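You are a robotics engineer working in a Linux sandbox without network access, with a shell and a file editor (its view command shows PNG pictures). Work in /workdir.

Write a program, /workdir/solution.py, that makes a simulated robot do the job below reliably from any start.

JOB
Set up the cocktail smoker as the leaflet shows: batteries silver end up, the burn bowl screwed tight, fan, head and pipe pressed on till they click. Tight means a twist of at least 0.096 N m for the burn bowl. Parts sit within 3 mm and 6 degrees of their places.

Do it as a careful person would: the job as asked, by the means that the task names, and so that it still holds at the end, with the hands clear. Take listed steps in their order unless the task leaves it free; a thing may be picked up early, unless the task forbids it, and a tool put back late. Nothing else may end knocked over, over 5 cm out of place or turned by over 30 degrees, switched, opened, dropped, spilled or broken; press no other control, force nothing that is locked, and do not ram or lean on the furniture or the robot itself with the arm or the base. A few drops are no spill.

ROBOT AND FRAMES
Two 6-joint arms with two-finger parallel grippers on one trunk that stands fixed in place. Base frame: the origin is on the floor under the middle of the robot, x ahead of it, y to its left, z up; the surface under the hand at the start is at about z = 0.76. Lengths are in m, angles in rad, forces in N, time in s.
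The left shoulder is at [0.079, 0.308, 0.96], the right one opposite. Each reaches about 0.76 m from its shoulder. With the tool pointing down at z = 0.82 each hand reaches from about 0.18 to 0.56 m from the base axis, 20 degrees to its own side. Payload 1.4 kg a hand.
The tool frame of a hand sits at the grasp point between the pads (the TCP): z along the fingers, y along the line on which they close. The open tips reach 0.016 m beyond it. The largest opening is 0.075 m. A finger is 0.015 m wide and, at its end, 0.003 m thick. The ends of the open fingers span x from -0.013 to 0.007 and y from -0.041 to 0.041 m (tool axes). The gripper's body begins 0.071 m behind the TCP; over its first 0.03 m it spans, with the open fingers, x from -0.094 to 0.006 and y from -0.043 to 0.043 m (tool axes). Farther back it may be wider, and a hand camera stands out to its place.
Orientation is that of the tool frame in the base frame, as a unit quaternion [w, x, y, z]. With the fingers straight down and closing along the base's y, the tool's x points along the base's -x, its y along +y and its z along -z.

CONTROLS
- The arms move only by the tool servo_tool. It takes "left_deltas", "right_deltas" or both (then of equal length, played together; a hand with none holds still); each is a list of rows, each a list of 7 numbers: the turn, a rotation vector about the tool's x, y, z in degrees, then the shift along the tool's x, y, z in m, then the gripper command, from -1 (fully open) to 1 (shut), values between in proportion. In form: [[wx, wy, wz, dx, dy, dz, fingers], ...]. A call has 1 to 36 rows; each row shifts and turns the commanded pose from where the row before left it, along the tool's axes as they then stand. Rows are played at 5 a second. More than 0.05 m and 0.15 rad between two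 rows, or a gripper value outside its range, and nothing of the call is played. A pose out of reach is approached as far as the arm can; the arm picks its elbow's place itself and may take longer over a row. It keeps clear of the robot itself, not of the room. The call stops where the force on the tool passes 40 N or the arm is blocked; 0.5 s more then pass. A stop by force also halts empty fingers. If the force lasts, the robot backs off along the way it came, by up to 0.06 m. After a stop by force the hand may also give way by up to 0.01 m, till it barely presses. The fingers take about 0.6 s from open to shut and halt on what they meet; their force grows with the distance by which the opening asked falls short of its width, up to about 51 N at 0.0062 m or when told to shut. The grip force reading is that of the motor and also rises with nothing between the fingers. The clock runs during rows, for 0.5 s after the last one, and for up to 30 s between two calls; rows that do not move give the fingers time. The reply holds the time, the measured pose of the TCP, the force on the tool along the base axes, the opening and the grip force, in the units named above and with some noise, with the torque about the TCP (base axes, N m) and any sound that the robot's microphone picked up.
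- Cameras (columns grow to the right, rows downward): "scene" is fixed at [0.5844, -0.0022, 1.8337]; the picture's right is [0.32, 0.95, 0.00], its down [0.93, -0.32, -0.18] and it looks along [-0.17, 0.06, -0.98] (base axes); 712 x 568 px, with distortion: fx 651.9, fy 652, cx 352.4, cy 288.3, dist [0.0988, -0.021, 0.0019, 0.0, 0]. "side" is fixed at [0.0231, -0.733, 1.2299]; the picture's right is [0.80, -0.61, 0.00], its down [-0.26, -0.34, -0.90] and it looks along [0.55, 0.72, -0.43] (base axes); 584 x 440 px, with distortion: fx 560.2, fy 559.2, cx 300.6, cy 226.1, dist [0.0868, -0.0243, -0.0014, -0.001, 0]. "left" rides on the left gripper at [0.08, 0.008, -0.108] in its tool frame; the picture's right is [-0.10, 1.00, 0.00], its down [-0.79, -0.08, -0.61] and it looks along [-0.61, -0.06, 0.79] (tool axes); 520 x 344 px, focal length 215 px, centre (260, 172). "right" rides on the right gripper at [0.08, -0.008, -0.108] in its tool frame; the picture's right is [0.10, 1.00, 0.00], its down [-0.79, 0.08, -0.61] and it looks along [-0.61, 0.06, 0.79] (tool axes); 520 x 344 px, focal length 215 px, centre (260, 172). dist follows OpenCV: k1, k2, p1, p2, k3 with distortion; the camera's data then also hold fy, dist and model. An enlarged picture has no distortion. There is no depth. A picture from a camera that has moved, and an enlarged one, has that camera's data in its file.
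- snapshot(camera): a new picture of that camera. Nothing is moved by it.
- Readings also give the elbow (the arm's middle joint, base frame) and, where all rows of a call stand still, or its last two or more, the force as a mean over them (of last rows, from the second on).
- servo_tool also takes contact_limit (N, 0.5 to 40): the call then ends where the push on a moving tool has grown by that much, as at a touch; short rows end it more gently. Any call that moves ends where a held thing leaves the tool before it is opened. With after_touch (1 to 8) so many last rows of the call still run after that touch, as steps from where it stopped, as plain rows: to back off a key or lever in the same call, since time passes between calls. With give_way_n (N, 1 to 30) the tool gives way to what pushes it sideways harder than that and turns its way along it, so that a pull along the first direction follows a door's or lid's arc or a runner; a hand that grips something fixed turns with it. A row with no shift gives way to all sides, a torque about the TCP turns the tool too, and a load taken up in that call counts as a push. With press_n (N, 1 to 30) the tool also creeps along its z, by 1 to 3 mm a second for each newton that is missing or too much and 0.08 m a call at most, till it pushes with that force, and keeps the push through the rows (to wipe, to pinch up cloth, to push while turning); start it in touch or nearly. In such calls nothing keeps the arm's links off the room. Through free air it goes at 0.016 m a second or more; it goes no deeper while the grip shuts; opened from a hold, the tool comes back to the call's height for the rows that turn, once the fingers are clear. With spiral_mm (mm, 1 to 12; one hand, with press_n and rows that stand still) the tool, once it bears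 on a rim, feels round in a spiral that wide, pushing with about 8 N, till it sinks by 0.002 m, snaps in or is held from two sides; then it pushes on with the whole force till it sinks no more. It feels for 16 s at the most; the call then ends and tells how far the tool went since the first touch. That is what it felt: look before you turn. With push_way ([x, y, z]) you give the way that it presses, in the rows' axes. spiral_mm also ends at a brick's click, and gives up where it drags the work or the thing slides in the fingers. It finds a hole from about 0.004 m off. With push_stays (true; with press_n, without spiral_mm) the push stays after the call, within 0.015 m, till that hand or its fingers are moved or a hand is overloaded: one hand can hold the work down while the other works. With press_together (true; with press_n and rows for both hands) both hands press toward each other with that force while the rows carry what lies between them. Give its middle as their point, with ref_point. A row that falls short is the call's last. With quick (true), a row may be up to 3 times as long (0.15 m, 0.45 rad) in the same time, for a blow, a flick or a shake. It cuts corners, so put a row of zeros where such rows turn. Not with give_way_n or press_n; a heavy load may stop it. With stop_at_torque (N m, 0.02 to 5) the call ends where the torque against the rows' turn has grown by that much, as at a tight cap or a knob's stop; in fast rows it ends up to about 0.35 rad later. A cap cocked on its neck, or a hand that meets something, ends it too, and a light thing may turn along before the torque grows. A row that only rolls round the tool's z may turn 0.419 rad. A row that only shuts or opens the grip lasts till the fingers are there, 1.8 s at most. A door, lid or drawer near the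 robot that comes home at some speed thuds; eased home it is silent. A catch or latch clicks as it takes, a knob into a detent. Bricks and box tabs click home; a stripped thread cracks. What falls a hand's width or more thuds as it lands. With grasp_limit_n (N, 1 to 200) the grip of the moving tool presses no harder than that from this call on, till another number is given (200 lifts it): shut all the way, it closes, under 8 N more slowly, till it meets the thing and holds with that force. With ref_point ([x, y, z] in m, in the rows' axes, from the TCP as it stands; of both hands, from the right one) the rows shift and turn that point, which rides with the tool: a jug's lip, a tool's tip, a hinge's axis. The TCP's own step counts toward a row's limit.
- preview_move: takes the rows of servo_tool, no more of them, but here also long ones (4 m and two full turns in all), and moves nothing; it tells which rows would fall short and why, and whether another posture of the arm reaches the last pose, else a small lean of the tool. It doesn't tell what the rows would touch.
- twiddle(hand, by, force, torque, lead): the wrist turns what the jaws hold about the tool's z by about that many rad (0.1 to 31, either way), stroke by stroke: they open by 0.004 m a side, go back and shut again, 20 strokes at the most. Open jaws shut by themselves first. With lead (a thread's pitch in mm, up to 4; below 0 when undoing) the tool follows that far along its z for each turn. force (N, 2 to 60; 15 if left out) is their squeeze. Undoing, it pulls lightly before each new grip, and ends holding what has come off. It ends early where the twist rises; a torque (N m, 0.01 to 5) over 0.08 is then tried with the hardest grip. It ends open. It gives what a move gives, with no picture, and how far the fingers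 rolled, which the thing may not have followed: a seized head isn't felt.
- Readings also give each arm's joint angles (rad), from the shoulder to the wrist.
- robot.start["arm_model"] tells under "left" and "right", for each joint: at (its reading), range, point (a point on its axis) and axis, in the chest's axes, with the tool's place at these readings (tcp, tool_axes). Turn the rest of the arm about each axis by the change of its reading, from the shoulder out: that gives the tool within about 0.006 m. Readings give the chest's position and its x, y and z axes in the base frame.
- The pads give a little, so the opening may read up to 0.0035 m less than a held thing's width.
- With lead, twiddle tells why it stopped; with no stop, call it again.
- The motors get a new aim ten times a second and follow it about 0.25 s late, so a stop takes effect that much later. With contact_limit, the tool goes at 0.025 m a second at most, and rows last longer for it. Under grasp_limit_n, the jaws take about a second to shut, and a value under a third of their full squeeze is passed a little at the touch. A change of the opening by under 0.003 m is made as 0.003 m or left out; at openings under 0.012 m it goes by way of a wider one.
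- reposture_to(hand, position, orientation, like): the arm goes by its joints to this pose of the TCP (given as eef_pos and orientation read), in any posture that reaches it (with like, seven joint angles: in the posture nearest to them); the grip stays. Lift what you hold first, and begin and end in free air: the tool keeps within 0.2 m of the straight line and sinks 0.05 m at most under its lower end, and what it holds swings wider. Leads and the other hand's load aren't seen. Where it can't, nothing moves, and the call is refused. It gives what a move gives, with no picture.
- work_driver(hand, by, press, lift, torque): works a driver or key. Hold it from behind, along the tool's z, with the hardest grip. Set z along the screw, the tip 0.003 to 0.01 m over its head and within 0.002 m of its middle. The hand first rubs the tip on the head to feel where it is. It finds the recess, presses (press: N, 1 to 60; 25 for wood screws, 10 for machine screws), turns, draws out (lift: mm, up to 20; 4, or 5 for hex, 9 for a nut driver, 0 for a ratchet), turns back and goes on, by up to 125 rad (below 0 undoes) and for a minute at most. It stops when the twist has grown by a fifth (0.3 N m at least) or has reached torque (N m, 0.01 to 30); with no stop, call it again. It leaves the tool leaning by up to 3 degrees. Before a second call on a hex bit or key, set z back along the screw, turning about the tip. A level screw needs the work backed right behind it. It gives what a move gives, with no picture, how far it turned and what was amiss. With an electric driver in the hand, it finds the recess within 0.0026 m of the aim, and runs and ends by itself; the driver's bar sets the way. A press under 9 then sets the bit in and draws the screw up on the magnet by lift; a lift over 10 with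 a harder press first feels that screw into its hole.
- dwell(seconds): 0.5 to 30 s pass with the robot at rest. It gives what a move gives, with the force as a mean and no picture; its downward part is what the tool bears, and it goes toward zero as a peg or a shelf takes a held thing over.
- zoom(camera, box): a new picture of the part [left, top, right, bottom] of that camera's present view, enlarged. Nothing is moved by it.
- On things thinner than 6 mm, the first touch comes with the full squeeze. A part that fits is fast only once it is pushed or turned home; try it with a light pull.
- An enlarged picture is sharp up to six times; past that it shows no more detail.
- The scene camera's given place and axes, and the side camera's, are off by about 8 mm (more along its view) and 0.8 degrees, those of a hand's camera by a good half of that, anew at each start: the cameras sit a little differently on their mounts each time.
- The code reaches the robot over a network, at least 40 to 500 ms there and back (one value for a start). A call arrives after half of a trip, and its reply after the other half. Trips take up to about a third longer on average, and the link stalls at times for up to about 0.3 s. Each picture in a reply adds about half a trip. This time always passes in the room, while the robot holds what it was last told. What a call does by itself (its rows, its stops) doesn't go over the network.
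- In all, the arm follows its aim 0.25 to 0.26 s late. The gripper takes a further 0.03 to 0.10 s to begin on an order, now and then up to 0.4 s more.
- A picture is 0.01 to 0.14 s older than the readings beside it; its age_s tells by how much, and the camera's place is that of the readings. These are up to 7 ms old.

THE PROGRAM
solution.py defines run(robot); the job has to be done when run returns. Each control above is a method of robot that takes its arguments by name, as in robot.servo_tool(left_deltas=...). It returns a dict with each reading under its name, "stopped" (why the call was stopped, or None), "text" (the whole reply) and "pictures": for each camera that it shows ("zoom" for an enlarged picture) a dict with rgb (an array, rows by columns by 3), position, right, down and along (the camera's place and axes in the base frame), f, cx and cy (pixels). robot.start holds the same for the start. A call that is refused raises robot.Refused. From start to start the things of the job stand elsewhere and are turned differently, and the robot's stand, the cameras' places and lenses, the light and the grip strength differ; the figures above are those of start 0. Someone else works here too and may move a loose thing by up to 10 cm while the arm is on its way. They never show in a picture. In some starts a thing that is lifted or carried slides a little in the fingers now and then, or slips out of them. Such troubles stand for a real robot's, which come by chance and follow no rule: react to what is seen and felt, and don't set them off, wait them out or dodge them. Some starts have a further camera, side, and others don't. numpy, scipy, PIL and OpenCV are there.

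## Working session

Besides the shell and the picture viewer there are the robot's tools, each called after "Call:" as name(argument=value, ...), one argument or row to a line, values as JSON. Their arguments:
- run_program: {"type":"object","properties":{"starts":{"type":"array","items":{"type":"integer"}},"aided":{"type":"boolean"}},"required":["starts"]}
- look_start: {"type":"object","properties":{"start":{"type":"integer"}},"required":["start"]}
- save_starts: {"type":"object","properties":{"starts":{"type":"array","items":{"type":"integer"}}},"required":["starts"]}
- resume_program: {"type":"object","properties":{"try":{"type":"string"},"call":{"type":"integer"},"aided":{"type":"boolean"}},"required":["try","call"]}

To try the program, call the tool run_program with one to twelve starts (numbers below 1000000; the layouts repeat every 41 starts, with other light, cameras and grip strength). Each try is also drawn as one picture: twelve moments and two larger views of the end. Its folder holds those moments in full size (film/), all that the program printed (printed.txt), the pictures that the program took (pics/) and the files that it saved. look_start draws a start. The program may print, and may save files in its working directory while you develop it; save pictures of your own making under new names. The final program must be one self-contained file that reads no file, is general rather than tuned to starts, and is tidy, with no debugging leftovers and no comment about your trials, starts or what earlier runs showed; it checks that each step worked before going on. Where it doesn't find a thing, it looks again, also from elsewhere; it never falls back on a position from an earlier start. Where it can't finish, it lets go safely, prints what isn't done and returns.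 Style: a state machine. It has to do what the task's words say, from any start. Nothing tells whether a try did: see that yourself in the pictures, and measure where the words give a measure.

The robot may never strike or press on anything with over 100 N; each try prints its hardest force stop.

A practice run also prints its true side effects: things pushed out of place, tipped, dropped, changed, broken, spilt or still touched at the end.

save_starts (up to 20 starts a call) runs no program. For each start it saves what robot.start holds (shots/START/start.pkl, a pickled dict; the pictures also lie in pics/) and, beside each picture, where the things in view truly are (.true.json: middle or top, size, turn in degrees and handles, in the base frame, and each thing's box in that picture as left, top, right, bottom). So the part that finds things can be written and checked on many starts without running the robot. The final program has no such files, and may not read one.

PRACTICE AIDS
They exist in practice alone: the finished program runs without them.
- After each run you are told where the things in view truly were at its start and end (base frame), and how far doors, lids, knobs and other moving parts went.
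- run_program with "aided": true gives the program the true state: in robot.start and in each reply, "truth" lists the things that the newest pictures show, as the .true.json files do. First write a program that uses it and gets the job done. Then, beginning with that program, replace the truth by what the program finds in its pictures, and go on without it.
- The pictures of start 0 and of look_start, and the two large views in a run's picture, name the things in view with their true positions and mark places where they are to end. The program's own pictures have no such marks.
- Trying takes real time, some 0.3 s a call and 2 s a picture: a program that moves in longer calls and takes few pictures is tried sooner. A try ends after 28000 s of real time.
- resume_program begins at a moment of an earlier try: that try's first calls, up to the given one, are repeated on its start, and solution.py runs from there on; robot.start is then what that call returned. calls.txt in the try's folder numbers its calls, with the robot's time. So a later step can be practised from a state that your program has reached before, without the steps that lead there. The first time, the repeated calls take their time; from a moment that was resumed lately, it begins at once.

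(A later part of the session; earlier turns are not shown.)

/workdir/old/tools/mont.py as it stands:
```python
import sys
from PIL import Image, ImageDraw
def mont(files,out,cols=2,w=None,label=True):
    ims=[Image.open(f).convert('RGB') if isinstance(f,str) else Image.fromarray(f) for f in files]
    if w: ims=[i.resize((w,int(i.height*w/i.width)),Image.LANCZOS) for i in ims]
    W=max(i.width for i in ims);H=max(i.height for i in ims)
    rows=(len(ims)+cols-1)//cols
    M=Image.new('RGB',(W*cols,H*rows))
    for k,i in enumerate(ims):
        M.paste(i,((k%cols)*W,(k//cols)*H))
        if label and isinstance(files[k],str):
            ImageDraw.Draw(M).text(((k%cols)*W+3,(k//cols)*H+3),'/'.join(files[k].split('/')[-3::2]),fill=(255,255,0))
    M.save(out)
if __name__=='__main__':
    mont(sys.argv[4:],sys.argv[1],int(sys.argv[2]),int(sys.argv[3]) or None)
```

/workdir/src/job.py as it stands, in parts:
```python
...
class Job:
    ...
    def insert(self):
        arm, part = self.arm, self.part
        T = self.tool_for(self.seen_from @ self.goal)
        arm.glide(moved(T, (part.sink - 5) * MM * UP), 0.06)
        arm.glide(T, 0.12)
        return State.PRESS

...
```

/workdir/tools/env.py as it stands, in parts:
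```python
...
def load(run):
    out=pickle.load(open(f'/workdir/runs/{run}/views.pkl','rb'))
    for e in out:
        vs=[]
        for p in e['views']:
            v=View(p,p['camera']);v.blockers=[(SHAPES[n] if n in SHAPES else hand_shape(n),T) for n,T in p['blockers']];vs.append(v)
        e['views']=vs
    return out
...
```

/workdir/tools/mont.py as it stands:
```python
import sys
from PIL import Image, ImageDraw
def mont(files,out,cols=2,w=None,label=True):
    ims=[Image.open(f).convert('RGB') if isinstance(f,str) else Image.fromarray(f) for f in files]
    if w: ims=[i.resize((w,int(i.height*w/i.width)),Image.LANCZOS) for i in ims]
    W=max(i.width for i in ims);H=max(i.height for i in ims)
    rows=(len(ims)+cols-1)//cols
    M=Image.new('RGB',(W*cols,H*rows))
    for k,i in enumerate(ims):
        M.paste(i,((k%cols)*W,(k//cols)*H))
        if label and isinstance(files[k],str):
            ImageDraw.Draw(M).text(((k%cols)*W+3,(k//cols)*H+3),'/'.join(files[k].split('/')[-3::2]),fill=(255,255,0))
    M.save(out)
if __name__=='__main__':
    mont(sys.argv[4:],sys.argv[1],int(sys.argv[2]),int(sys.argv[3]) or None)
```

```bash
cd /workdir && cat src/job.py exp/dev.py tools/env.py
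```

```text
# ---------------------------------------------------------------- the job

@dataclass(frozen=True)
class Part:
    """How a part is held and where it goes; lengths in millimetres, forces in newtons."""
    base: str
    seat: tuple
    sink: float
    width: float
    tips: float
    push: float = 0
    axis: float = 0
    keyed: bool = False
    squeeze: float = 35
    free: float = 25


PARTS = {
    "first battery": Part("board", (CELL_X, CELL_Y, 50), 26.4, 14.2, 35, push=10),
    "second battery": Part("board", (CELL_X, -CELL_Y, 50), 26.4, 14.2, 35, push=10),
    "fan": Part("board", (MOTOR_X, 0, 82), 9.5, 32, 2, push=28),
    "head": Part("board", (UNIT_X, 0, UNIT_TOP), 6, 18, 31.5, push=28, axis=SOCKET_X, keyed=True, squeeze=50),
}
PAD = np.array([-2, 0, 8]) * MM


class State(Enum):
    SURVEY = auto()
    CALIBRATE = auto()
    NEXT = auto()
    FIND = auto()
    APPROACH = auto()
    GRASP = auto()
    CARRY = auto()
    ALIGN = auto()
    INSERT = auto()
    PRESS = auto()
    RELEASE = auto()
    CHECK = auto()
    GIVE_UP = auto()
    DONE = auto()


def grip_pose(part, T, heading, tilt):
    R = tool_axes(heading, tilt)
    pad = apply(T, np.array([part.axis, 0, part.tips + 8 * np.cos(tilt) + 8.5 * np.sin(tilt)]) * MM)
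    return pose(R, pad - R @ PAD)


class Job:
    def __init__(self, robot):
        self.link = Link(robot)
        self.arms = {hand: Arm(self.link, hand) for hand in SIDE}
        self.room = Room(self.arms)
        self.sight = Sight(self.link, self.room)
        self.places = self.room.places
        self.todo = list(PARTS)
        self.riders = {rider for riders in HOLDERS.values() for rider in riders}
        self.arm = self.arms["right"]

    def run(self):
        state = State.SURVEY
        while state is not State.DONE:
            state = getattr(self, state.name.lower())()

    @property
    def name(self):
        return self.todo[0]

    @property
    def part(self):
        return PARTS[self.name]

    @property
    def other(self):
        return next(arm for arm in self.arms.values() if arm is not self.arm)

    @property
    def goal(self):
        return self.places[self.part.base] @ shift(*self.part.seat)

    def survey(self):
        for arm in self.arms.values():
            self.room.park(arm)
        self.sight.survey(View(self.sight.tiled("scene", 3), self.sight.scene), list(SEARCHES), self.riders)
        return State.CALIBRATE

    def calibrate(self):
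        for arm in self.arms.values():
            self.sight.calibrate(arm)
            self.room.park(arm)
        return State.NEXT

    def next(self):
        return State.APPROACH if self.todo else State.DONE

    def strain(self, arm, gauge, T, lift):
        """How ill a tool pose suits the arm, given that it has to come down to it from lift above."""
        slacks = [arm.slack(ik(arm.hand, moved(T, height * UP))) for height in (0, lift)]
        if min(slacks) < 0.08:
            return np.inf
        room = min(gauge(moved(T, height * UP)) for height in (0, 0.015))
        return 12 * max(0.5 - slacks[0], 0) + 12 * max(0.3 - slacks[1], 0) + max(0.008 - room, 0) / 0.003 + 20 * (room < 0.001)

    def plan(self, arm):
        """Cost, tilt, and the headings for picking and placing, of the best grip of this arm."""
        part, here, there = self.part, self.places[self.name], self.goal
        picking, placing = self.room.gauge(arm, part.width + 14), self.room.gauge(arm, part.width + 5, [self.name])
        swings, plans = np.radians(np.arange(-60, 61, 10)), []
        for tilt in np.radians(np.arange(0, 61, 5)):
            picks = bearing(arm.hand, here[:3, 3]) + swings
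            places = picks + wrap(yaw_of(there) - yaw_of(here)) if part.keyed else bearing(arm.hand, there[:3, 3]) + swings
            costs = [np.array([self.strain(arm, gauge, grip_pose(part, T, heading, tilt), lift) +
                               wrap(heading - bearing(arm.hand, T[:3, 3])) ** 2 for heading in headings])
                     for gauge, T, headings, lift in ((picking, here, picks, 0.05), (placing, there, places, (part.sink + 15) * MM))]
            i, j = [sum(costs).argmin()] * 2 if part.keyed else [cost.argmin() for cost in costs]
            plans.append((costs[0][i] + costs[1][j] + 5 * tilt, tilt, picks[i], places[j]))
        return min(plans)

    def approach(self):
        plans = {arm: self.plan(arm) for arm in self.arms.values()}
        self.arm = arm = min(plans, key=plans.get)
        _, self.tilt, self.pick_heading, self.place_heading = plans[arm]
        part = self.part
        arm.opening = min(part.width + 18, OPEN)
        above = SHAPES[self.name].box[1][2] - part.tips * MM + 0.012
        for reach, extra in ((0.02, 0.025), (0.005, 0)):
            T = moved(grip_pose(part, self.places[self.name], self.pick_heading, self.tilt), (above + extra) * UP)
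            self.room.travel(arm, T) if extra else arm.glide(T, 0.5)
            view = self.sight.look(arm, outer_points(self.name, self.places[self.name]), reach)
            fit = self.sight.locate([view], self.name, self.places[self.name], reach, 0.7)
            if fit.support < 0.55:
                return State.FIND
            self.places[self.name] = standing(fit.pose, fit.pose[2, 3])
        return State.GRASP

    def grasp(self):
        arm, part = self.arm, self.part
        T = grip_pose(part, self.places[self.name], self.pick_heading, self.tilt)
        arm.glide(moved(T, 0.004 * UP), 0.3)
        arm.settle(moved(T, 0.004 * UP), PAD, 1.5 * MM)
        arm.glide(T, 0.1)
        arm.hold = inv(arm.tool) @ self.places[self.name]
        arm.grip(0, part.squeeze)
        if not -4.5 < arm.width - part.width < 2:
            return State.GIVE_UP
        arm.load = self.name
        self.riders.discard(self.name)
        del self.places[self.name]
        arm.glide(moved(arm.tool, part.free * MM * UP), 0.25)
        return State.CARRY

    def tool_for(self, P):
        """Tool pose that puts the held part at P; a round part may be turned in any way."""
        if not self.part.keyed:
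            R = tool_axes(self.place_heading, self.tilt) @ self.arm.hold[:3, :3]
            P = pose(rot(np.cross(R[:, 2], P[:3, 2])) @ R, P[:3, 3])
        return P @ inv(self.arm.hold)

    def watch(self):
        """Puts the free hand where its camera sees the part's place from the side."""
        arm, target = self.other, self.goal[:3, 3] + 0.02 * UP
        for swing, back in product((25, 10, 0), (0.19, 0.24)):
            T = self.sight.vantage(arm, target, 25, -swing * SIDE[arm.hand], back, 0.085)
            if T is not None:
                arm.opening = OPEN
                return gap(arm.tool, T)[0] < 0.04 or self.room.travel(arm, T)

    def carry(self):
        self.watch()
        self.room.travel(self.arm, self.tool_for(self.goal @ shift(0, 0, self.part.sink + 15)))
        self.seen_from = np.eye(4)
        return State.ALIGN

    def measure(self, T, reach, slack):
        """Fit of the part near T by both cameras. Notes how the working arm's frame lies to the board's."""
        (view, B), (side_view, _) = (self.sight.relate(arm, self.name, T, reach) for arm in (self.arm, self.other))
        self.seen_from = B @ inv(self.places["board"])
        return self.sight.locate([view, side_view], self.name, T, reach, slack)

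    def align(self):
        arm, part = self.arm, self.part
        for reach in (0.01, 0.004):
            fit = self.measure(inv(self.seen_from) @ arm.tool @ arm.hold, reach, 2)
            if fit.support < 0.5:
                return State.GIVE_UP
            arm.hold = inv(arm.tool) @ self.seen_from @ fit.pose
            T = self.tool_for(self.seen_from @ self.goal @ shift(0, 0, part.sink + 3))
            if gap(arm.tool, T)[0] > 0.005:
                arm.glide(T, 0.2)
            arm.settle(T, arm.hold[:3, 3], 0.8 * MM)
        return State.INSERT

    def insert(self):
        arm, part = self.arm, self.part
        T = self.tool_for(self.seen_from @ self.goal)
        arm.glide(moved(T, (part.sink - 5) * MM * UP), 0.06)
        arm.glide(T, 0.12)
        return State.PRESS

    def press(self):
        arm, part = self.arm, self.part
        T = self.tool_for(self.seen_from @ self.goal)
        force = 0
        while force < part.push:
            arm.lean(moved(T, (arm.tool[2, 3] - T[2, 3]) * UP), PAD, force + np.array([1, 2, 3, 4, 4, 4]))
            force += 4
        arm.lean(moved(T, (arm.tool[2, 3] - T[2, 3]) * UP), PAD, np.linspace(force, 0, 8))
        return State.RELEASE

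    def release(self):
        arm = self.arm
        self.places[self.name] = inv(self.seen_from) @ arm.tool @ arm.hold
        arm.grip(self.part.width + 6)
        arm.load = None
        arm.glide(moved(arm.tool, (SHAPES[self.name].box[1][2] - self.part.tips * MM + 0.01) * UP), 0.25)
        return State.CHECK

    def check(self):
        self.arm.grip(OPEN)
        fit = self.measure(self.places[self.name], 0.008, 2)
        self.places[self.name] = fit.pose
        self.todo.pop(0)
        return State.NEXT

    def find(self):
        return State.GIVE_UP

    def give_up(self):
        print("Not done:", ", ".join(self.todo))
        return State.DONE


def run(robot):
    Job(robot).run()


import pickle, time, traceback
np.set_printoptions(precision=2, suppress=True, linewidth=200)
LOG = open('log.txt', 'w')
def say(*a,**k):
    print(*a, file=LOG, flush=True,**k)
NAMES={'oak pellet':'pellet','rocks glass':'glass','ice ball':'ice','smoke dome':'dome','fan wheel':'fan','smoker head':'head','burn bowl':'bowl','smoke pipe':'pipe','ice mould':'mould','smoker board':'board'}
def true_poses(truth):
    out={};nb=0
    for t in truth or []:
        n=NAMES.get(t['name'])
        if t['name']=='battery': n=('first battery','second battery')[nb];nb+=1
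        if n is None or 'centre' not in t: continue
        out[n]=pose(rz(np.radians(t['yaw'])),[*t['centre'][:2],t['foot_top_z'][0]])
    return out
def fmt(x): return '[%.1f %.1f %.1f deg | %.1f %.1f %.1f mm]'%(*np.degrees(x[:3]),*(x[3:]*1e3))
def spy(cls,name,after):
    f=getattr(cls,name)
    def g(*a,**k):
        r=f(*a,**k);after(r,*a,**k);return r
    setattr(cls,name,g)
spy(Sight,'fit_board',lambda r,s,arm,reach:(r[0].support<.7 or VERBOSE) and say('  board',arm.hand,'%.2f'%r[0].support,r[0].count,fmt(untwist(inv(s.room.places['board'])@r[0].pose))))
spy(Sight,'fit_fingers',lambda r,s,arm,v:say('  fingers',arm.hand,'%.2f'%r.support,r.count,fmt(untwist(arm.given_mount@r.pose)),'sd',fmt(np.sqrt(np.diag(r.cov)))))
VIEWS=[]
def keep(tag,views,**k):
    VIEWS.append(dict(tag=tag,views=[dict(rgb=np.uint8(v.rgb),f=v.f,cx=v.centre[0]+.5,cy=v.centre[1]+.5,camera=v.camera.copy(),blockers=[(next((n for n,x in SHAPES.items() if x is s),None) or round(2*s.bulk[0][:,1].min()),T) for s,T in v.blockers]) for v in views],**k))
def save(): pickle.dump(VIEWS,open('views.pkl','wb'))
VERBOSE=0
J=None
def on_locate(r,s,views,name,T,*a):
    keep(name+' '+STATE,views,fits=[(name,r.pose)])
    say('  locate',name,'%.2f'%r.support,r.count,'moved',fmt(untwist(inv(T)@r.pose)),*(('goal',fmt(untwist(inv(J.goal)@r.pose))) if len(views)>1 else ()))
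spy(Sight,'locate',on_locate)
def on_play(r,a,aims,**k):
    R=a.link.readings
    known=('t:','left_','right_','left joints allow','right joints allow','chest','truth')
    extra=[l for l in R['text'].splitlines() if not l.startswith(known)]
    if extra or not r: say('   !!',a.hand,R['stopped'],extra)
    if STATE in LOUD and J and a is J.arm:
        P=inv(J.goal)@inv(J.seen_from)@a.tool@a.hold
        say('    play',fmt(untwist(P)),'F',np.array(R.get(a.hand+'_mean force',a.read('force'))),'M',a.read('moment'),'w %.1f'%a.width)
LOUD=('insert','press')
spy(Arm,'play',on_play)
spy(Arm,'settle',lambda r,a,T,point=np.zeros(3),within=0:say('  settle',r,(apply(a.tool,point)-apply(T,point))*1e3))
spy(Arm,'grip',lambda r,a,*x:say('  grip',x,'%.1f'%a.width,a.read('grip_force')))
spy(Job,'plan',lambda r,j,arm:np.isfinite(r[0]) and say('  plan',arm.hand,'%.1f'%r[0],np.degrees(r[1:])))
STATE=''
def wrap_state(n):
    f=getattr(Job,n)
    def g(j):
        global STATE,J
        STATE,J=n,j
        if n!='next': say('==',n,j.todo[:1],'t',j.link.readings['t'],'real %.0f'%(time.time()-T0))
        return f(j)
    setattr(Job,n,g)
for st in State:
    if hasattr(Job,st.name.lower()): wrap_state(st.name.lower())
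T0=time.time()
_run=run
def run(robot):
    try: _run(robot)
    except Exception: say(traceback.format_exc());raise
    finally:
        save()
        if J: say('end',*(n+fmt(untwist(inv(J.places['board'])@T)) for n,T in J.places.items() if n in PARTS and n not in J.todo),'board',J.places.get('board',np.eye(4))[:3,3]*1e3,sep='\n  ')
import pickle,time,os,sys,json
for f in open('/workdir/src/ORDER').read().split():
    exec(compile(open('/workdir/src/'+f+'.py').read(),f+'.py','exec'))
sys.path.insert(0,'/workdir/tools')
from mont import mont
np.set_printoptions(precision=2,suppress=True,linewidth=200)
def draw(view,items,crop=None,size=None,pad=25):
    """items: (shape,T,colour)"""
    trs=[(view.trace(s,T),c) for s,T,c in items]
    im=np.uint8(np.clip(view.rgb,0,255));o=np.zeros(2);k=1
    if crop is not None:
        px=np.vstack([trs[i][0].pixels for i in crop])
        if len(px):
            c=(px.min(0)+px.max(0))/2;r=(px.max(0)-px.min(0)).max()/2+pad
            o=np.maximum(c-r,0).astype(int);e=(c+r).astype(int);im=im[o[1]:e[1],o[0]:e[0]]
    if size:
        k=size/max(im.shape[:2]);im=cv2.resize(im,None,fx=k,fy=k,interpolation=cv2.INTER_CUBIC if k>1 else cv2.INTER_AREA)
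    im=np.ascontiguousarray(im)
    for t,c in trs:
        for p in t.pixels:
            q=np.round((p-o+.5)*k-.5).astype(int)
            if 0<=q[0]<im.shape[1]-1 and 0<=q[1]<im.shape[0]-1: im[q[1]:q[1]+2,q[0]:q[0]+2]=c
    return im
NAMES={'oak pellet':'pellet','rocks glass':'glass','ice ball':'ice','smoke dome':'dome','fan wheel':'fan','smoker head':'head','burn bowl':'bowl','smoke pipe':'pipe','ice mould':'mould','smoker board':'board','leaflet':'leaflet'}
def true_poses(truth):
    out={};nb=0
    for t in truth:
        n=NAMES.get(t['name'])
        if t['name']=='battery': n=('first battery','second battery')[nb];nb+=1
        if t['name']=='parts holder': n='rack' if t['size'][2]<.04 else 'stand'
        if n is None or 'centre' not in t: continue
        out[n]=pose(rz(np.radians(t['yaw']+(180 if n=='stand' else 0))),[*t['centre'][:2],t['foot_top_z'][0]])
    if 'rack' not in out and 'pellet' in out: out['rack']=out['pellet']@shift(-52,0,-14)
    if 'stand' not in out and 'pipe' in out: out['stand']=out['pipe']@shift(0,0,-14)
    return out
def load(run):
    out=pickle.load(open(f'/workdir/runs/{run}/views.pkl','rb'))
    for e in out:
        vs=[]
        for p in e['views']:
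            v=View(p,p['camera']);v.blockers=[(SHAPES[n] if n in SHAPES else hand_shape(n),T) for n,T in p['blockers']];vs.append(v)
        e['views']=vs
    return out
def show(entries,out='tmp/a.png',cols=3,size=520,pick=None):
    ims=[]
    for e in entries:
        for k,v in enumerate(e['views']):
            if pick is None or k in pick:
                im=draw(v,[(SHAPES[n] if n in SHAPES else finger_shape(n),T,c) for (n,T),c in zip(e['fits'],[(255,0,255),(0,255,0),(0,255,255)])],None,size)
                im=np.ascontiguousarray(im[::-1,::-1]);cv2.putText(im,e['tag'],(3,14),0,.5,(255,255,0),1);ims.append(im)
    mont(ims,out,cols)
def per_edge(pairs,shape,label=''):
    """pairs: (view,T)"""
    import copy
    for k,e in enumerate(shape.edges):
        s=copy.copy(shape);s.edges=[e];sup=[];off=[];sup0=[]
        for v,T in pairs:
            b=v.blockers;v.blockers=[x for x in b if x[0] is not shape];t=v.trace(s,T);v.blockers=b
            if not len(t.pixels): continue
            o,w=v.edges_near(t,5);l=np.minimum(w*2,1)*np.exp(-.5*(o/1.2)**2);sup+=list(l.max(1))
            j=(w*np.exp(-.5*(o/3)**2)).argmax(1);i=np.arange(len(j));ok=w[i,j]>.2;off+=list((o[i,j]/t.scale*1e3)[ok])
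            o,w=v.edges_near(t._replace(tints=t.tints*0),5);sup0+=list((np.minimum(w*2,1)*np.exp(-.5*(o/1.2)**2)).max(1))
        p=e[0](np.array([100,-200,200.]))[0]
        if sup: print(label,k,'z %.1f..%.1f x %.0f..%.0f'%(p[:,2].min(),p[:,2].max(),p[:,0].min(),p[:,0].max()),e[1],'n',len(sup),'sup %.2f plain %.2f'%(np.mean(sup),np.mean(sup0)),'off',np.percentile(off,[25,50,75]) if off else '')
```

```bash
cd /workdir && ls; ls runs | tail -8; ls runs/014*; cat runs/014*/log.txt | cut -c1-200 | head -150
```

```text
exp
old
pics
runs
shots
solution.py
src
start0
tmp
tools
009_start0
010_start0
010_start2
011_start2
012_start0
013_start0
013_start3
014_start0
calls.txt
film
film.png
log.txt
pics
printed.txt
solution.py
views.pkl
== survey ['first battery'] t 0.0 real 0
== calibrate ['first battery'] t 5.9 real 26
  fingers left 0.81 378 [0.4 -0.7 -0.2 deg | -0.5 1.4 -4.1 mm] sd [0.1 0.1 0.1 deg | 0.1 0.0 0.1 mm]
  fingers right 0.84 365 [0.1 -0.4 -0.2 deg | 4.2 -6.1 -3.7 mm] sd [0.1 0.1 0.1 deg | 0.1 0.0 0.1 mm]
== approach ['first battery'] t 84.2 real 97
  plan left 4.9 [ 45.   -44.33 -33.79]
  plan right 3.5 [25.   26.81 28.01]
  locate first battery 0.83 73 moved [0.1 -0.3 -0.0 deg | -1.1 1.3 -1.9 mm]
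  locate first battery 0.83 73 moved [0.2 -0.3 0.0 deg | -0.0 0.6 -0.6 mm]
== grasp ['first battery'] t 93.2 real 106
  settle True [-0.4  -0.41 -0.94]
  grip (0, 35) 12.7 30.4
== carry ['first battery'] t 104.9 real 117
== align ['first battery'] t 114.3 real 130
  locate first battery 0.75 150 moved [-1.5 0.2 -0.5 deg | 0.4 2.2 0.3 mm] goal [-1.9 -0.3 4.7 deg | 0.2 -1.2 40.7 mm]
  settle True [-0.14 -0.11  1.17]
  locate first battery 0.78 147 moved [0.3 -0.2 0.0 deg | 0.4 -2.3 2.1 mm] goal [0.2 -0.3 4.5 deg | 0.7 -2.3 32.6 mm]
  settle True [0.03 0.65 0.38]
== insert ['first battery'] t 128.0 real 154
    play [-0.1 -0.0 4.7 deg | 0.6 -0.6 21.6 mm] F [2.7 0.5 0. ] M [-0.02, -0.01, -0.01] w 12.7
    play [0.1 -0.0 4.7 deg | -0.2 -0.3 0.3 mm] F [ 0.1  0.3 -0.7] M [0.02, 0.0, 0.01] w 12.7
== press ['first battery'] t 132.9 real 160
    play [-0.4 -0.5 4.6 deg | 0.9 -0.9 -7.2 mm] F [1.82 0.53 5.25] M [0.06, -0.03, 0.0] w 12.7
    play [-0.3 -0.5 4.7 deg | 1.0 -1.6 -8.4 mm] F [-3.43 -1.66  8.58] M [0.07, -0.05, 0.0] w 12.7
    play [-0.4 -0.5 4.7 deg | 0.9 -1.8 -9.2 mm] F [-1.99 -1.42 14.43] M [0.05, -0.05, 0.06] w 12.7
    play [0.1 -0.2 4.5 deg | 0.0 -0.1 -7.1 mm] F [-4.6 -2.2  0. ] M [0.02, 0.01, 0.01] w 12.7
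== release ['first battery'] t 140.6 real 173
  grip (20.2,) 19.8 0.0
== check ['first battery'] t 144.5 real 176
  grip (75.0,) 74.5 0.0
  locate first battery 0.75 104 moved [-0.7 0.3 -0.0 deg | 0.3 -0.2 0.8 mm] goal [-0.6 0.1 4.5 deg | 0.4 -0.3 -6.4 mm]
== approach ['second battery'] t 146.5 real 182
  plan left 35.8 [ 60.   -17.27 -34.86]
  plan right 3.4 [25.    0.79 -0.94]
  locate second battery 0.87 82 moved [-0.2 -0.9 -1.0 deg | 5.1 0.9 -2.6 mm]
  locate second battery 0.82 82 moved [0.1 -0.7 0.4 deg | -0.8 0.7 0.2 mm]
== grasp ['second battery'] t 156.8 real 191
  settle True [-1.05 -0.24 -1.34]
  grip (0, 35) 12.9 30.8
== carry ['second battery'] t 168.3 real 201
== align ['second battery'] t 172.4 real 206
  locate second battery 0.78 149 moved [-0.4 0.1 0.8 deg | -2.3 -0.5 1.2 mm] goal [-1.0 -0.4 2.3 deg | -2.1 -2.7 38.4 mm]
  settle False [ 0.29 -1.14  0.06]
  locate second battery 0.76 159 moved [0.1 0.2 -0.0 deg | -2.2 -1.7 -0.2 mm] goal [0.1 0.1 2.1 deg | -1.0 -1.4 29.2 mm]
  settle False [0.52 0.92 1.2 ]
== insert ['second battery'] t 193.6 real 237
    play [-0.0 -0.0 2.3 deg | 0.1 -0.6 20.6 mm] F [-1.1  0.1 -0.3] M [0.02, 0.02, 0.04] w 12.9
    play [0.2 0.1 2.2 deg | -0.7 -0.0 3.5 mm] F [0.6 0.3 0.3] M [0.03, 0.06, 0.02] w 12.9
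== press ['second battery'] t 198.5 real 244
    play [-0.6 0.1 1.8 deg | -0.4 -1.1 -6.4 mm] F [-0.58 -0.17  2.44] M [0.04, 0.02, -0.02] w 12.9
    play [-0.6 0.1 1.9 deg | -0.2 -1.6 -7.5 mm] F [-2.79  0.    8.24] M [0.0, -0.01, -0.01] w 12.9
    play [-0.5 0.2 1.9 deg | -0.4 -2.3 -8.5 mm] F [-2.13 -0.99 12.92] M [-0.03, 0.0, -0.02] w 12.9
    play [-0.0 0.3 2.0 deg | -0.5 -0.1 -6.0 mm] F [0.5 1.6 4.3] M [0.0, 0.05, -0.01] w 12.9
== release ['second battery'] t 206.2 real 258
  grip (20.2,) 19.9 0.0
== check ['second battery'] t 210.1 real 261
  grip (75.0,) 74.6 0.0
  locate second battery 0.75 110 moved [-0.2 -0.2 0.0 deg | 0.7 -0.3 -0.4 mm] goal [-0.2 0.1 2.0 deg | 0.2 -0.4 -6.4 mm]
== approach ['fan'] t 212.2 real 267
  plan left 34.8 [ 55.   -29.57 -16.8 ]
  plan right 3.5 [20.   39.6  25.65]
  locate fan 0.91 159 moved [-0.4 0.3 35.4 deg | 1.1 -0.4 -2.6 mm]
  locate fan 0.84 152 moved [-0.1 0.2 36.3 deg | 1.8 1.8 -0.0 mm]
== grasp ['fan'] t 222.2 real 276
  settle True [-0.27 -0.03  0.15]
  grip (0, 35) 30.9 33.2
== carry ['fan'] t 234.0 real 286
== align ['fan'] t 239.1 real 293
  locate fan 0.74 177 moved [0.1 0.2 36.2 deg | 0.8 -0.5 0.7 mm] goal [-0.0 0.1 -151.4 deg | -1.4 0.4 29.6 mm]
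  settle True [ 0.5  -0.23  0.77]
  locate fan 0.68 190 moved [-0.1 -0.3 36.4 deg | 2.8 0.5 -1.0 mm] goal [-0.5 0.3 -115.6 deg | -2.0 -1.2 12.3 mm]
  settle False [-0.09 -0.74 -0.87]
== insert ['fan'] t 256.8 real 321
    play [-0.0 0.0 -115.3 deg | -1.9 -1.0 5.8 mm] F [-3.2 -1.1  1.1] M [0.03, 0.04, 0.0] w 30.9
    play [0.0 -0.1 -115.6 deg | -0.4 0.1 -1.3 mm] F [-1.8 -0.3  2.5] M [0.0, 0.0, 0.03] w 30.9
== press ['fan'] t 260.4 real 327
    play [-0.0 -0.1 -115.7 deg | -0.2 -0.6 -1.9 mm] F [-2.45 -0.32  4.9 ] M [-0.04, -0.02, 0.04] w 30.9
    play [-0.0 -0.1 -115.7 deg | 0.1 -0.8 -2.6 mm] F [ 1.16  0.85 11.36] M [-0.01, -0.08, 0.03] w 30.9
    play [-0.1 -0.4 -115.7 deg | 0.1 -1.1 -3.5 mm] F [-0.44 -0.23 14.69] M [0.01, -0.11, 0.0] w 30.9
   !! right None ['heard: snap']
    play [-0.0 -0.7 -115.7 deg | 0.2 -1.9 -5.0 mm] F [-1.38  0.32 18.33] M [0.0, -0.2, 0.02] w 30.9
    play [-0.0 -0.7 -115.7 deg | 0.6 -2.5 -6.0 mm] F [-1.92 -0.64 21.59] M [-0.08, -0.04, 0.0] w 30.9
    play [-0.2 -1.8 -115.7 deg | 1.4 -4.3 -16.1 mm] F [-1.11  0.57 23.4 ] M [-0.09, -0.25, 0.01] w 31.2
    play [-0.1 -1.9 -115.7 deg | 2.4 -5.9 -22.1 mm] F [-3.03  0.43 28.82] M [-0.25, -0.25, -0.04] w 31.2
    play [-0.0 0.6 -115.9 deg | -0.9 0.4 -11.2 mm] F [-5.4  0.3  3.5] M [-0.2, -0.09, -0.06] w 31.2
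== release ['fan'] t 276.1 real 363
  grip (38,) 36.1 0.0
== check ['fan'] t 279.6 real 367
  grip (75.0,) 75.0 0.1
  locate fan 0.59 197 moved [0.1 0.2 1.0 deg | -2.6 -2.9 6.0 mm] goal [0.3 0.6 -114.9 deg | -2.3 3.9 -5.2 mm]
== approach ['head'] t 281.4 real 373
  plan left 33.2 [ 55.   -56.77 -54.4 ]
  plan right 4.1 [25.   18.48 20.84]
  locate head 0.86 146 moved [-0.0 -0.3 0.6 deg | 1.9 2.3 -1.7 mm]
  locate head 0.90 156 moved [-0.1 -0.4 -0.1 deg | -0.5 0.3 -0.7 mm]
== grasp ['head'] t 291.8 real 383
  settle True [-0.08  0.73 -0.79]
  grip (0, 50) 16.6 50.6
== carry ['head'] t 303.2 real 394
== align ['head'] t 309.0 real 407
  locate head 0.73 229 moved [0.1 -0.1 0.2 deg | -0.8 1.9 0.7 mm] goal [0.1 0.0 0.1 deg | -1.0 -0.1 23.4 mm]
  settle True [-0.06  0.13 -0.69]
  locate head 0.63 237 moved [0.2 0.0 0.2 deg | -2.1 -1.0 -0.2 mm] goal [0.2 0.1 0.4 deg | -2.2 -1.0 8.1 mm]
  settle False [-0.44 -0.66 -1.79]
== insert ['head'] t 328.4 real 455
    play [0.4 0.6 -0.1 deg | -0.9 1.3 5.4 mm] F [1.7 1.4 0.9] M [-0.01, -0.01, 0.01] w 16.6
    play [0.5 0.5 0.2 deg | -3.3 0.1 4.8 mm] F [-1.4 -1.4  0.8] M [0.02, 0.02, -0.05] w 16.6
== press ['head'] t 332.1 real 463
    play [-0.0 -0.0 0.3 deg | -2.5 -0.4 3.0 mm] F [1.67 1.02 5.14] M [-0.07, 0.01, -0.06] w 16.6
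    play [-0.0 -0.0 0.4 deg | -2.4 -0.8 1.5 mm] F [ 0.05 -0.17  7.89] M [-0.13, -0.04, -0.08] w 16.6
    play [0.2 -0.4 0.3 deg | -1.4 -0.7 -0.8 mm] F [-0.51  0.65 12.  ] M [-0.19, -0.05, -0.1] w 16.6
    play [-0.1 -0.7 0.4 deg | -0.8 -1.3 -3.1 mm] F [-1.65 -0.38 15.84] M [-0.09, -0.26, -0.06] w 16.6
    play [-0.3 -0.9 0.3 deg | -0.1 -2.7 -4.4 mm] F [-2.98 -1.17 19.59] M [-0.04, -0.29, -0.06] w 16.6
   !! right None ['heard: snap']
    play [-0.6 -1.1 0.3 deg | 1.5 -5.2 -7.4 mm] F [-3.38 -1.2  24.46] M [-0.04, -0.44, -0.09] w 16.6
    play [-1.3 -1.7 0.4 deg | 3.1 -7.7 -13.6 mm] F [-2.68 -1.1  27.94] M [0.04, -0.24, -0.09] w 16.5
    play [0.8 -0.1 0.2 deg | -2.0 -0.5 -2.3 mm] F [-4.9 -2.5  4.1] M [-0.15, -0.09, -0.12] w 16.6
== release ['head'] t 347.1 real 501
  grip (24,) 23.7 0.0
== check ['head'] t 350.9 real 505
  grip (75.0,) 74.7 0.0
  locate head 0.77 243 moved [-0.9 -0.0 0.5 deg | 2.1 0.6 1.3 mm] goal [-0.1 -0.2 0.7 deg | 0.0 0.0 -1.0 mm]
end
  first battery[-0.6 0.1 4.5 deg | 63.0 9.9 43.6 mm]
  second battery[-0.2 0.1 2.0 deg | 62.8 -10.6 43.6 mm]
  fan[0.3 0.6 -114.9 deg | 91.7 3.9 76.8 mm]
  head[-0.1 -0.2 0.7 deg | 82.0 0.0 72.7 mm]
  board
  [551.01  28.56 760.  ]
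```

View /workdir/start0/pics/000_scene.png

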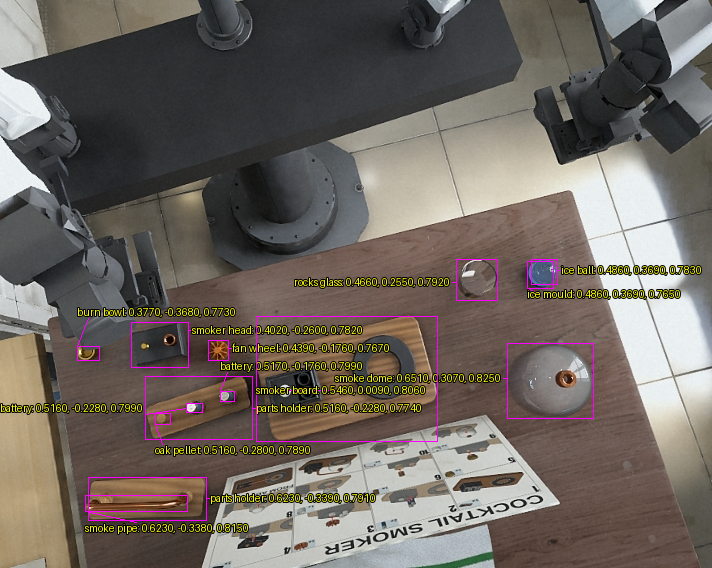

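```bash
cd /workdir && head -5 runs/014_start0/calls.txt | cut -c1-200; tail -3 runs/014_start0/calls.txt | cut -c1-200; cat runs/014_start0/printed.txt | tail -30 | cut -c1-250; ls shots/0 shots/0/pics; python - <<'E'
import json
t=json.load(open('shots/0/pics/000_scene.true.json'))
for x in (t if isinstance(t,list) else t['things']): print(x)
E
```

```text
1 2.9 s servo_tool
2 5.9 s servo_tool
3 6.0 s zoom
4 6.2 s zoom
5 6.4 s zoom
276 354.5 s zoom
277 354.7 s zoom
278 354.9 s zoom
shots/0:
pics
start.pkl

shots/0/pics:
000_left.json
000_left.png
000_left.true.json
000_right.json
000_right.png
000_right.true.json
000_scene.json
000_scene.png
000_scene.true.json
000_side.json
000_side.png
000_side.true.json
{'name': 'battery', 'centre': [0.517, -0.176, 0.799], 'size': [0.014, 0.014, 0.05], 'yaw': -90.0, 'tilt': 0, 'foot_top_z': [0.774, 0.824], 'box': [220, 391, 234, 401]}
{'name': 'battery', 'centre': [0.516, -0.228, 0.799], 'size': [0.014, 0.014, 0.05], 'yaw': -90.0, 'tilt': 0, 'foot_top_z': [0.774, 0.824], 'box': [186, 403, 202, 412]}
{'name': 'oak pellet', 'centre': [0.516, -0.28, 0.789], 'size': [0.015, 0.015, 0.03], 'yaw': -90.0, 'tilt': 0, 'foot_top_z': [0.774, 0.804], 'box': [155, 413, 170, 424]}
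{'name': 'rocks glass', 'centre': [0.466, 0.255, 0.792], 'size': [0.058, 0.058, 0.064], 'yaw': -93.0, 'tilt': 0, 'foot_top_z': [0.76, 0.824], 'box': [456, 259, 497, 300]}
{'name': 'ice ball', 'centre': [0.486, 0.369, 0.783], 'size': [0.04, 0.04, 0.04], 'yaw': -103.0, 'tilt': 0, 'foot_top_z': [0.763, 0.803], 'box': [531, 259, 557, 284]}
{'name': 'smoke dome', 'centre': [0.651, 0.307, 0.825], 'size': [0.11, 0.11, 0.13], 'yaw': -105.0, 'tilt': 0, 'foot_top_z': [0.76, 0.89], 'box': [507, 343, 593, 418]}
{'name': 'fan wheel', 'centre': [0.439, -0.176, 0.767], 'size': [0.032, 0.032, 0.014], 'yaw': -88.0, 'tilt': 0, 'foot_top_z': [0.76, 0.774], 'box': [208, 340, 228, 360]}
{'name': 'smoker head', 'centre': [0.402, -0.26, 0.782], 'size': [0.076, 0.054, 0.045], 'yaw': -96.0, 'tilt': 0, 'foot_top_z': [0.76, 0.805], 'box': [131, 322, 188, 367]}
{'name': 'burn bowl', 'centre': [0.377, -0.368, 0.773], 'size': [0.027, 0.027, 0.026], 'yaw': -105.0, 'tilt': 0, 'foot_top_z': [0.76, 0.786], 'box': [77, 346, 99, 360]}
{'name': 'smoke pipe', 'centre': [0.623, -0.338, 0.815], 'size': [0.132, 0.01, 0.083], 'yaw': 72.0, 'tilt': 0, 'foot_top_z': [0.774, 0.857], 'box': [85, 495, 187, 511]}
{'name': 'parts holder', 'centre': [0.516, -0.228, 0.774], 'size': [0.16, 0.052, 0.028], 'yaw': -90.0, 'tilt': 0, 'foot_top_z': [0.76, 0.788], 'box': [145, 376, 252, 439]}
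{'name': 'ice mould', 'centre': [0.486, 0.369, 0.765], 'size': [0.044, 0.044, 0.01], 'yaw': -103.0, 'tilt': 0, 'foot_top_z': [0.76, 0.77], 'box': [527, 261, 553, 288]}
{'name': 'smoker board', 'centre': [0.546, 0.009, 0.806], 'size': [0.27, 0.144, 0.092], 'yaw': -94.0, 'tilt': 0, 'foot_top_z': [0.76, 0.852], 'box': [256, 316, 437, 441]}
{'name': 'parts holder', 'centre': [0.623, -0.339, 0.791], 'size': [0.172, 0.056, 0.062], 'yaw': -108.0, 'tilt': 0, 'foot_top_z': [0.76, 0.822], 'box': [88, 477, 206, 520]}
```

```bash
cd /workdir && ls tmp/*.png pics old | head -60; ls runs/001*/pics runs/002*/pics | head -40
```

```text
tmp/a.png
tmp/a3.png
tmp/a4.png
tmp/b.png
tmp/c.png
tmp/d.png
tmp/fit_ball.png
tmp/fit_battery.png
tmp/fit_bowl.png
tmp/fit_dome.png
tmp/fit_glass.png
tmp/fit_head.png
tmp/fit_pellet.png
tmp/fit_pipe.png
tmp/fit_wheel.png
tmp/m.png
tmp/m1.png

old:
exp
src
tools

pics:
runs/001_start0/pics:
000_left.json
000_left.png
000_right.json
000_right.png
000_scene.json
000_scene.png
000_side.json
000_side.png
001_zoom.json
001_zoom.png
002_zoom.json
002_zoom.png
003_zoom.json
003_zoom.png
004_zoom.json
004_zoom.png
005_zoom.json
005_zoom.png
006_zoom.json
006_zoom.png
007_zoom.json
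007_zoom.png
008_zoom.json
008_zoom.png
009_zoom.json
009_zoom.png
010_zoom.json
010_zoom.png
011_zoom.json
011_zoom.png
012_zoom.json
012_zoom.png
013_zoom.json
013_zoom.png
014_zoom.json
014_zoom.pngls: cannot access 'runs/002*/pics': No such file or directory
```

```bash
cd /workdir && ls runs; python - <<'E'
import sys;sys.path.insert(0,'tools')
from mont import mont
import cv2,glob
fs=sorted(glob.glob('runs/001_start0/pics/*zoom.png'));print(len(fs))
ims=[]
for f in fs[:36]:
    im=cv2.imread(f)[...,::-1];im=cv2.resize(im,(200,150)).copy();cv2.putText(im,f[-12:-9],(2,14),0,.5,(255,0,0),2);ims.append(im)
mont(ims,'tmp/a.png',6)
E
```

```text
001_start0
003_start0
004_start0
004_start3
004_start7
005_start0
006_start0
006_start2
006_start5
006_start9
007_start0
007_start1
007_start10
007_start11
007_start2
007_start3
007_start4
007_start5
007_start6
007_start7
007_start8
007_start9
008_start0
009_start0
010_start0
010_start2
011_start2
012_start0
013_start0
013_start3
014_start0
14
```

View /workdir/tmp/a.png

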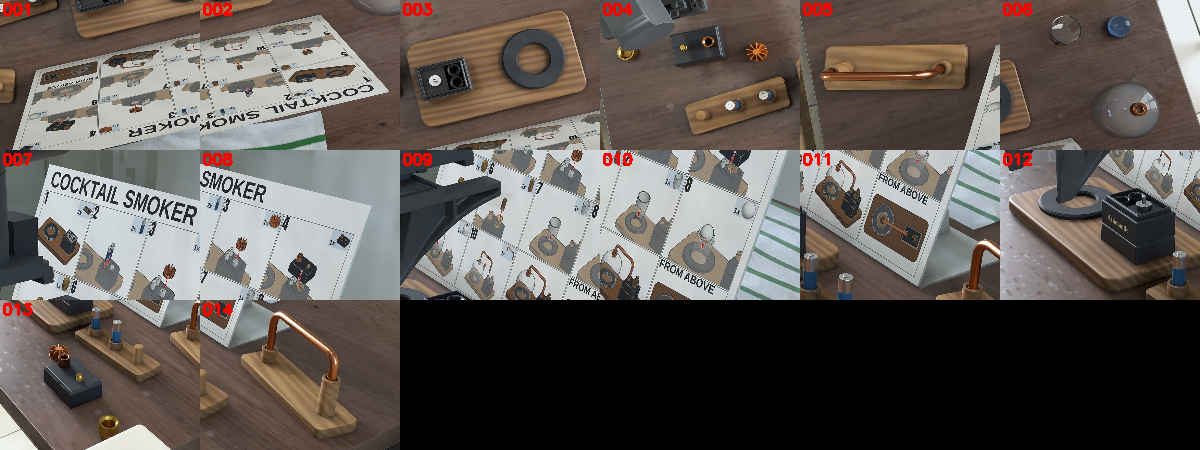

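```bash
cd /workdir && python - <<'E'
import sys;sys.path.insert(0,'tools')
from mont import mont
import cv2,glob
ims=[cv2.imread(f'runs/001_start0/pics/{k:03d}_zoom.png')[...,::-1] for k in (9,10,11,13)]
print(ims[0].shape)
ims=[cv2.resize(i,(700,527),interpolation=cv2.INTER_CUBIC) for i in ims]
mont(ims,'tmp/a.png',2)
E
```

```text
(443, 584, 3)
```

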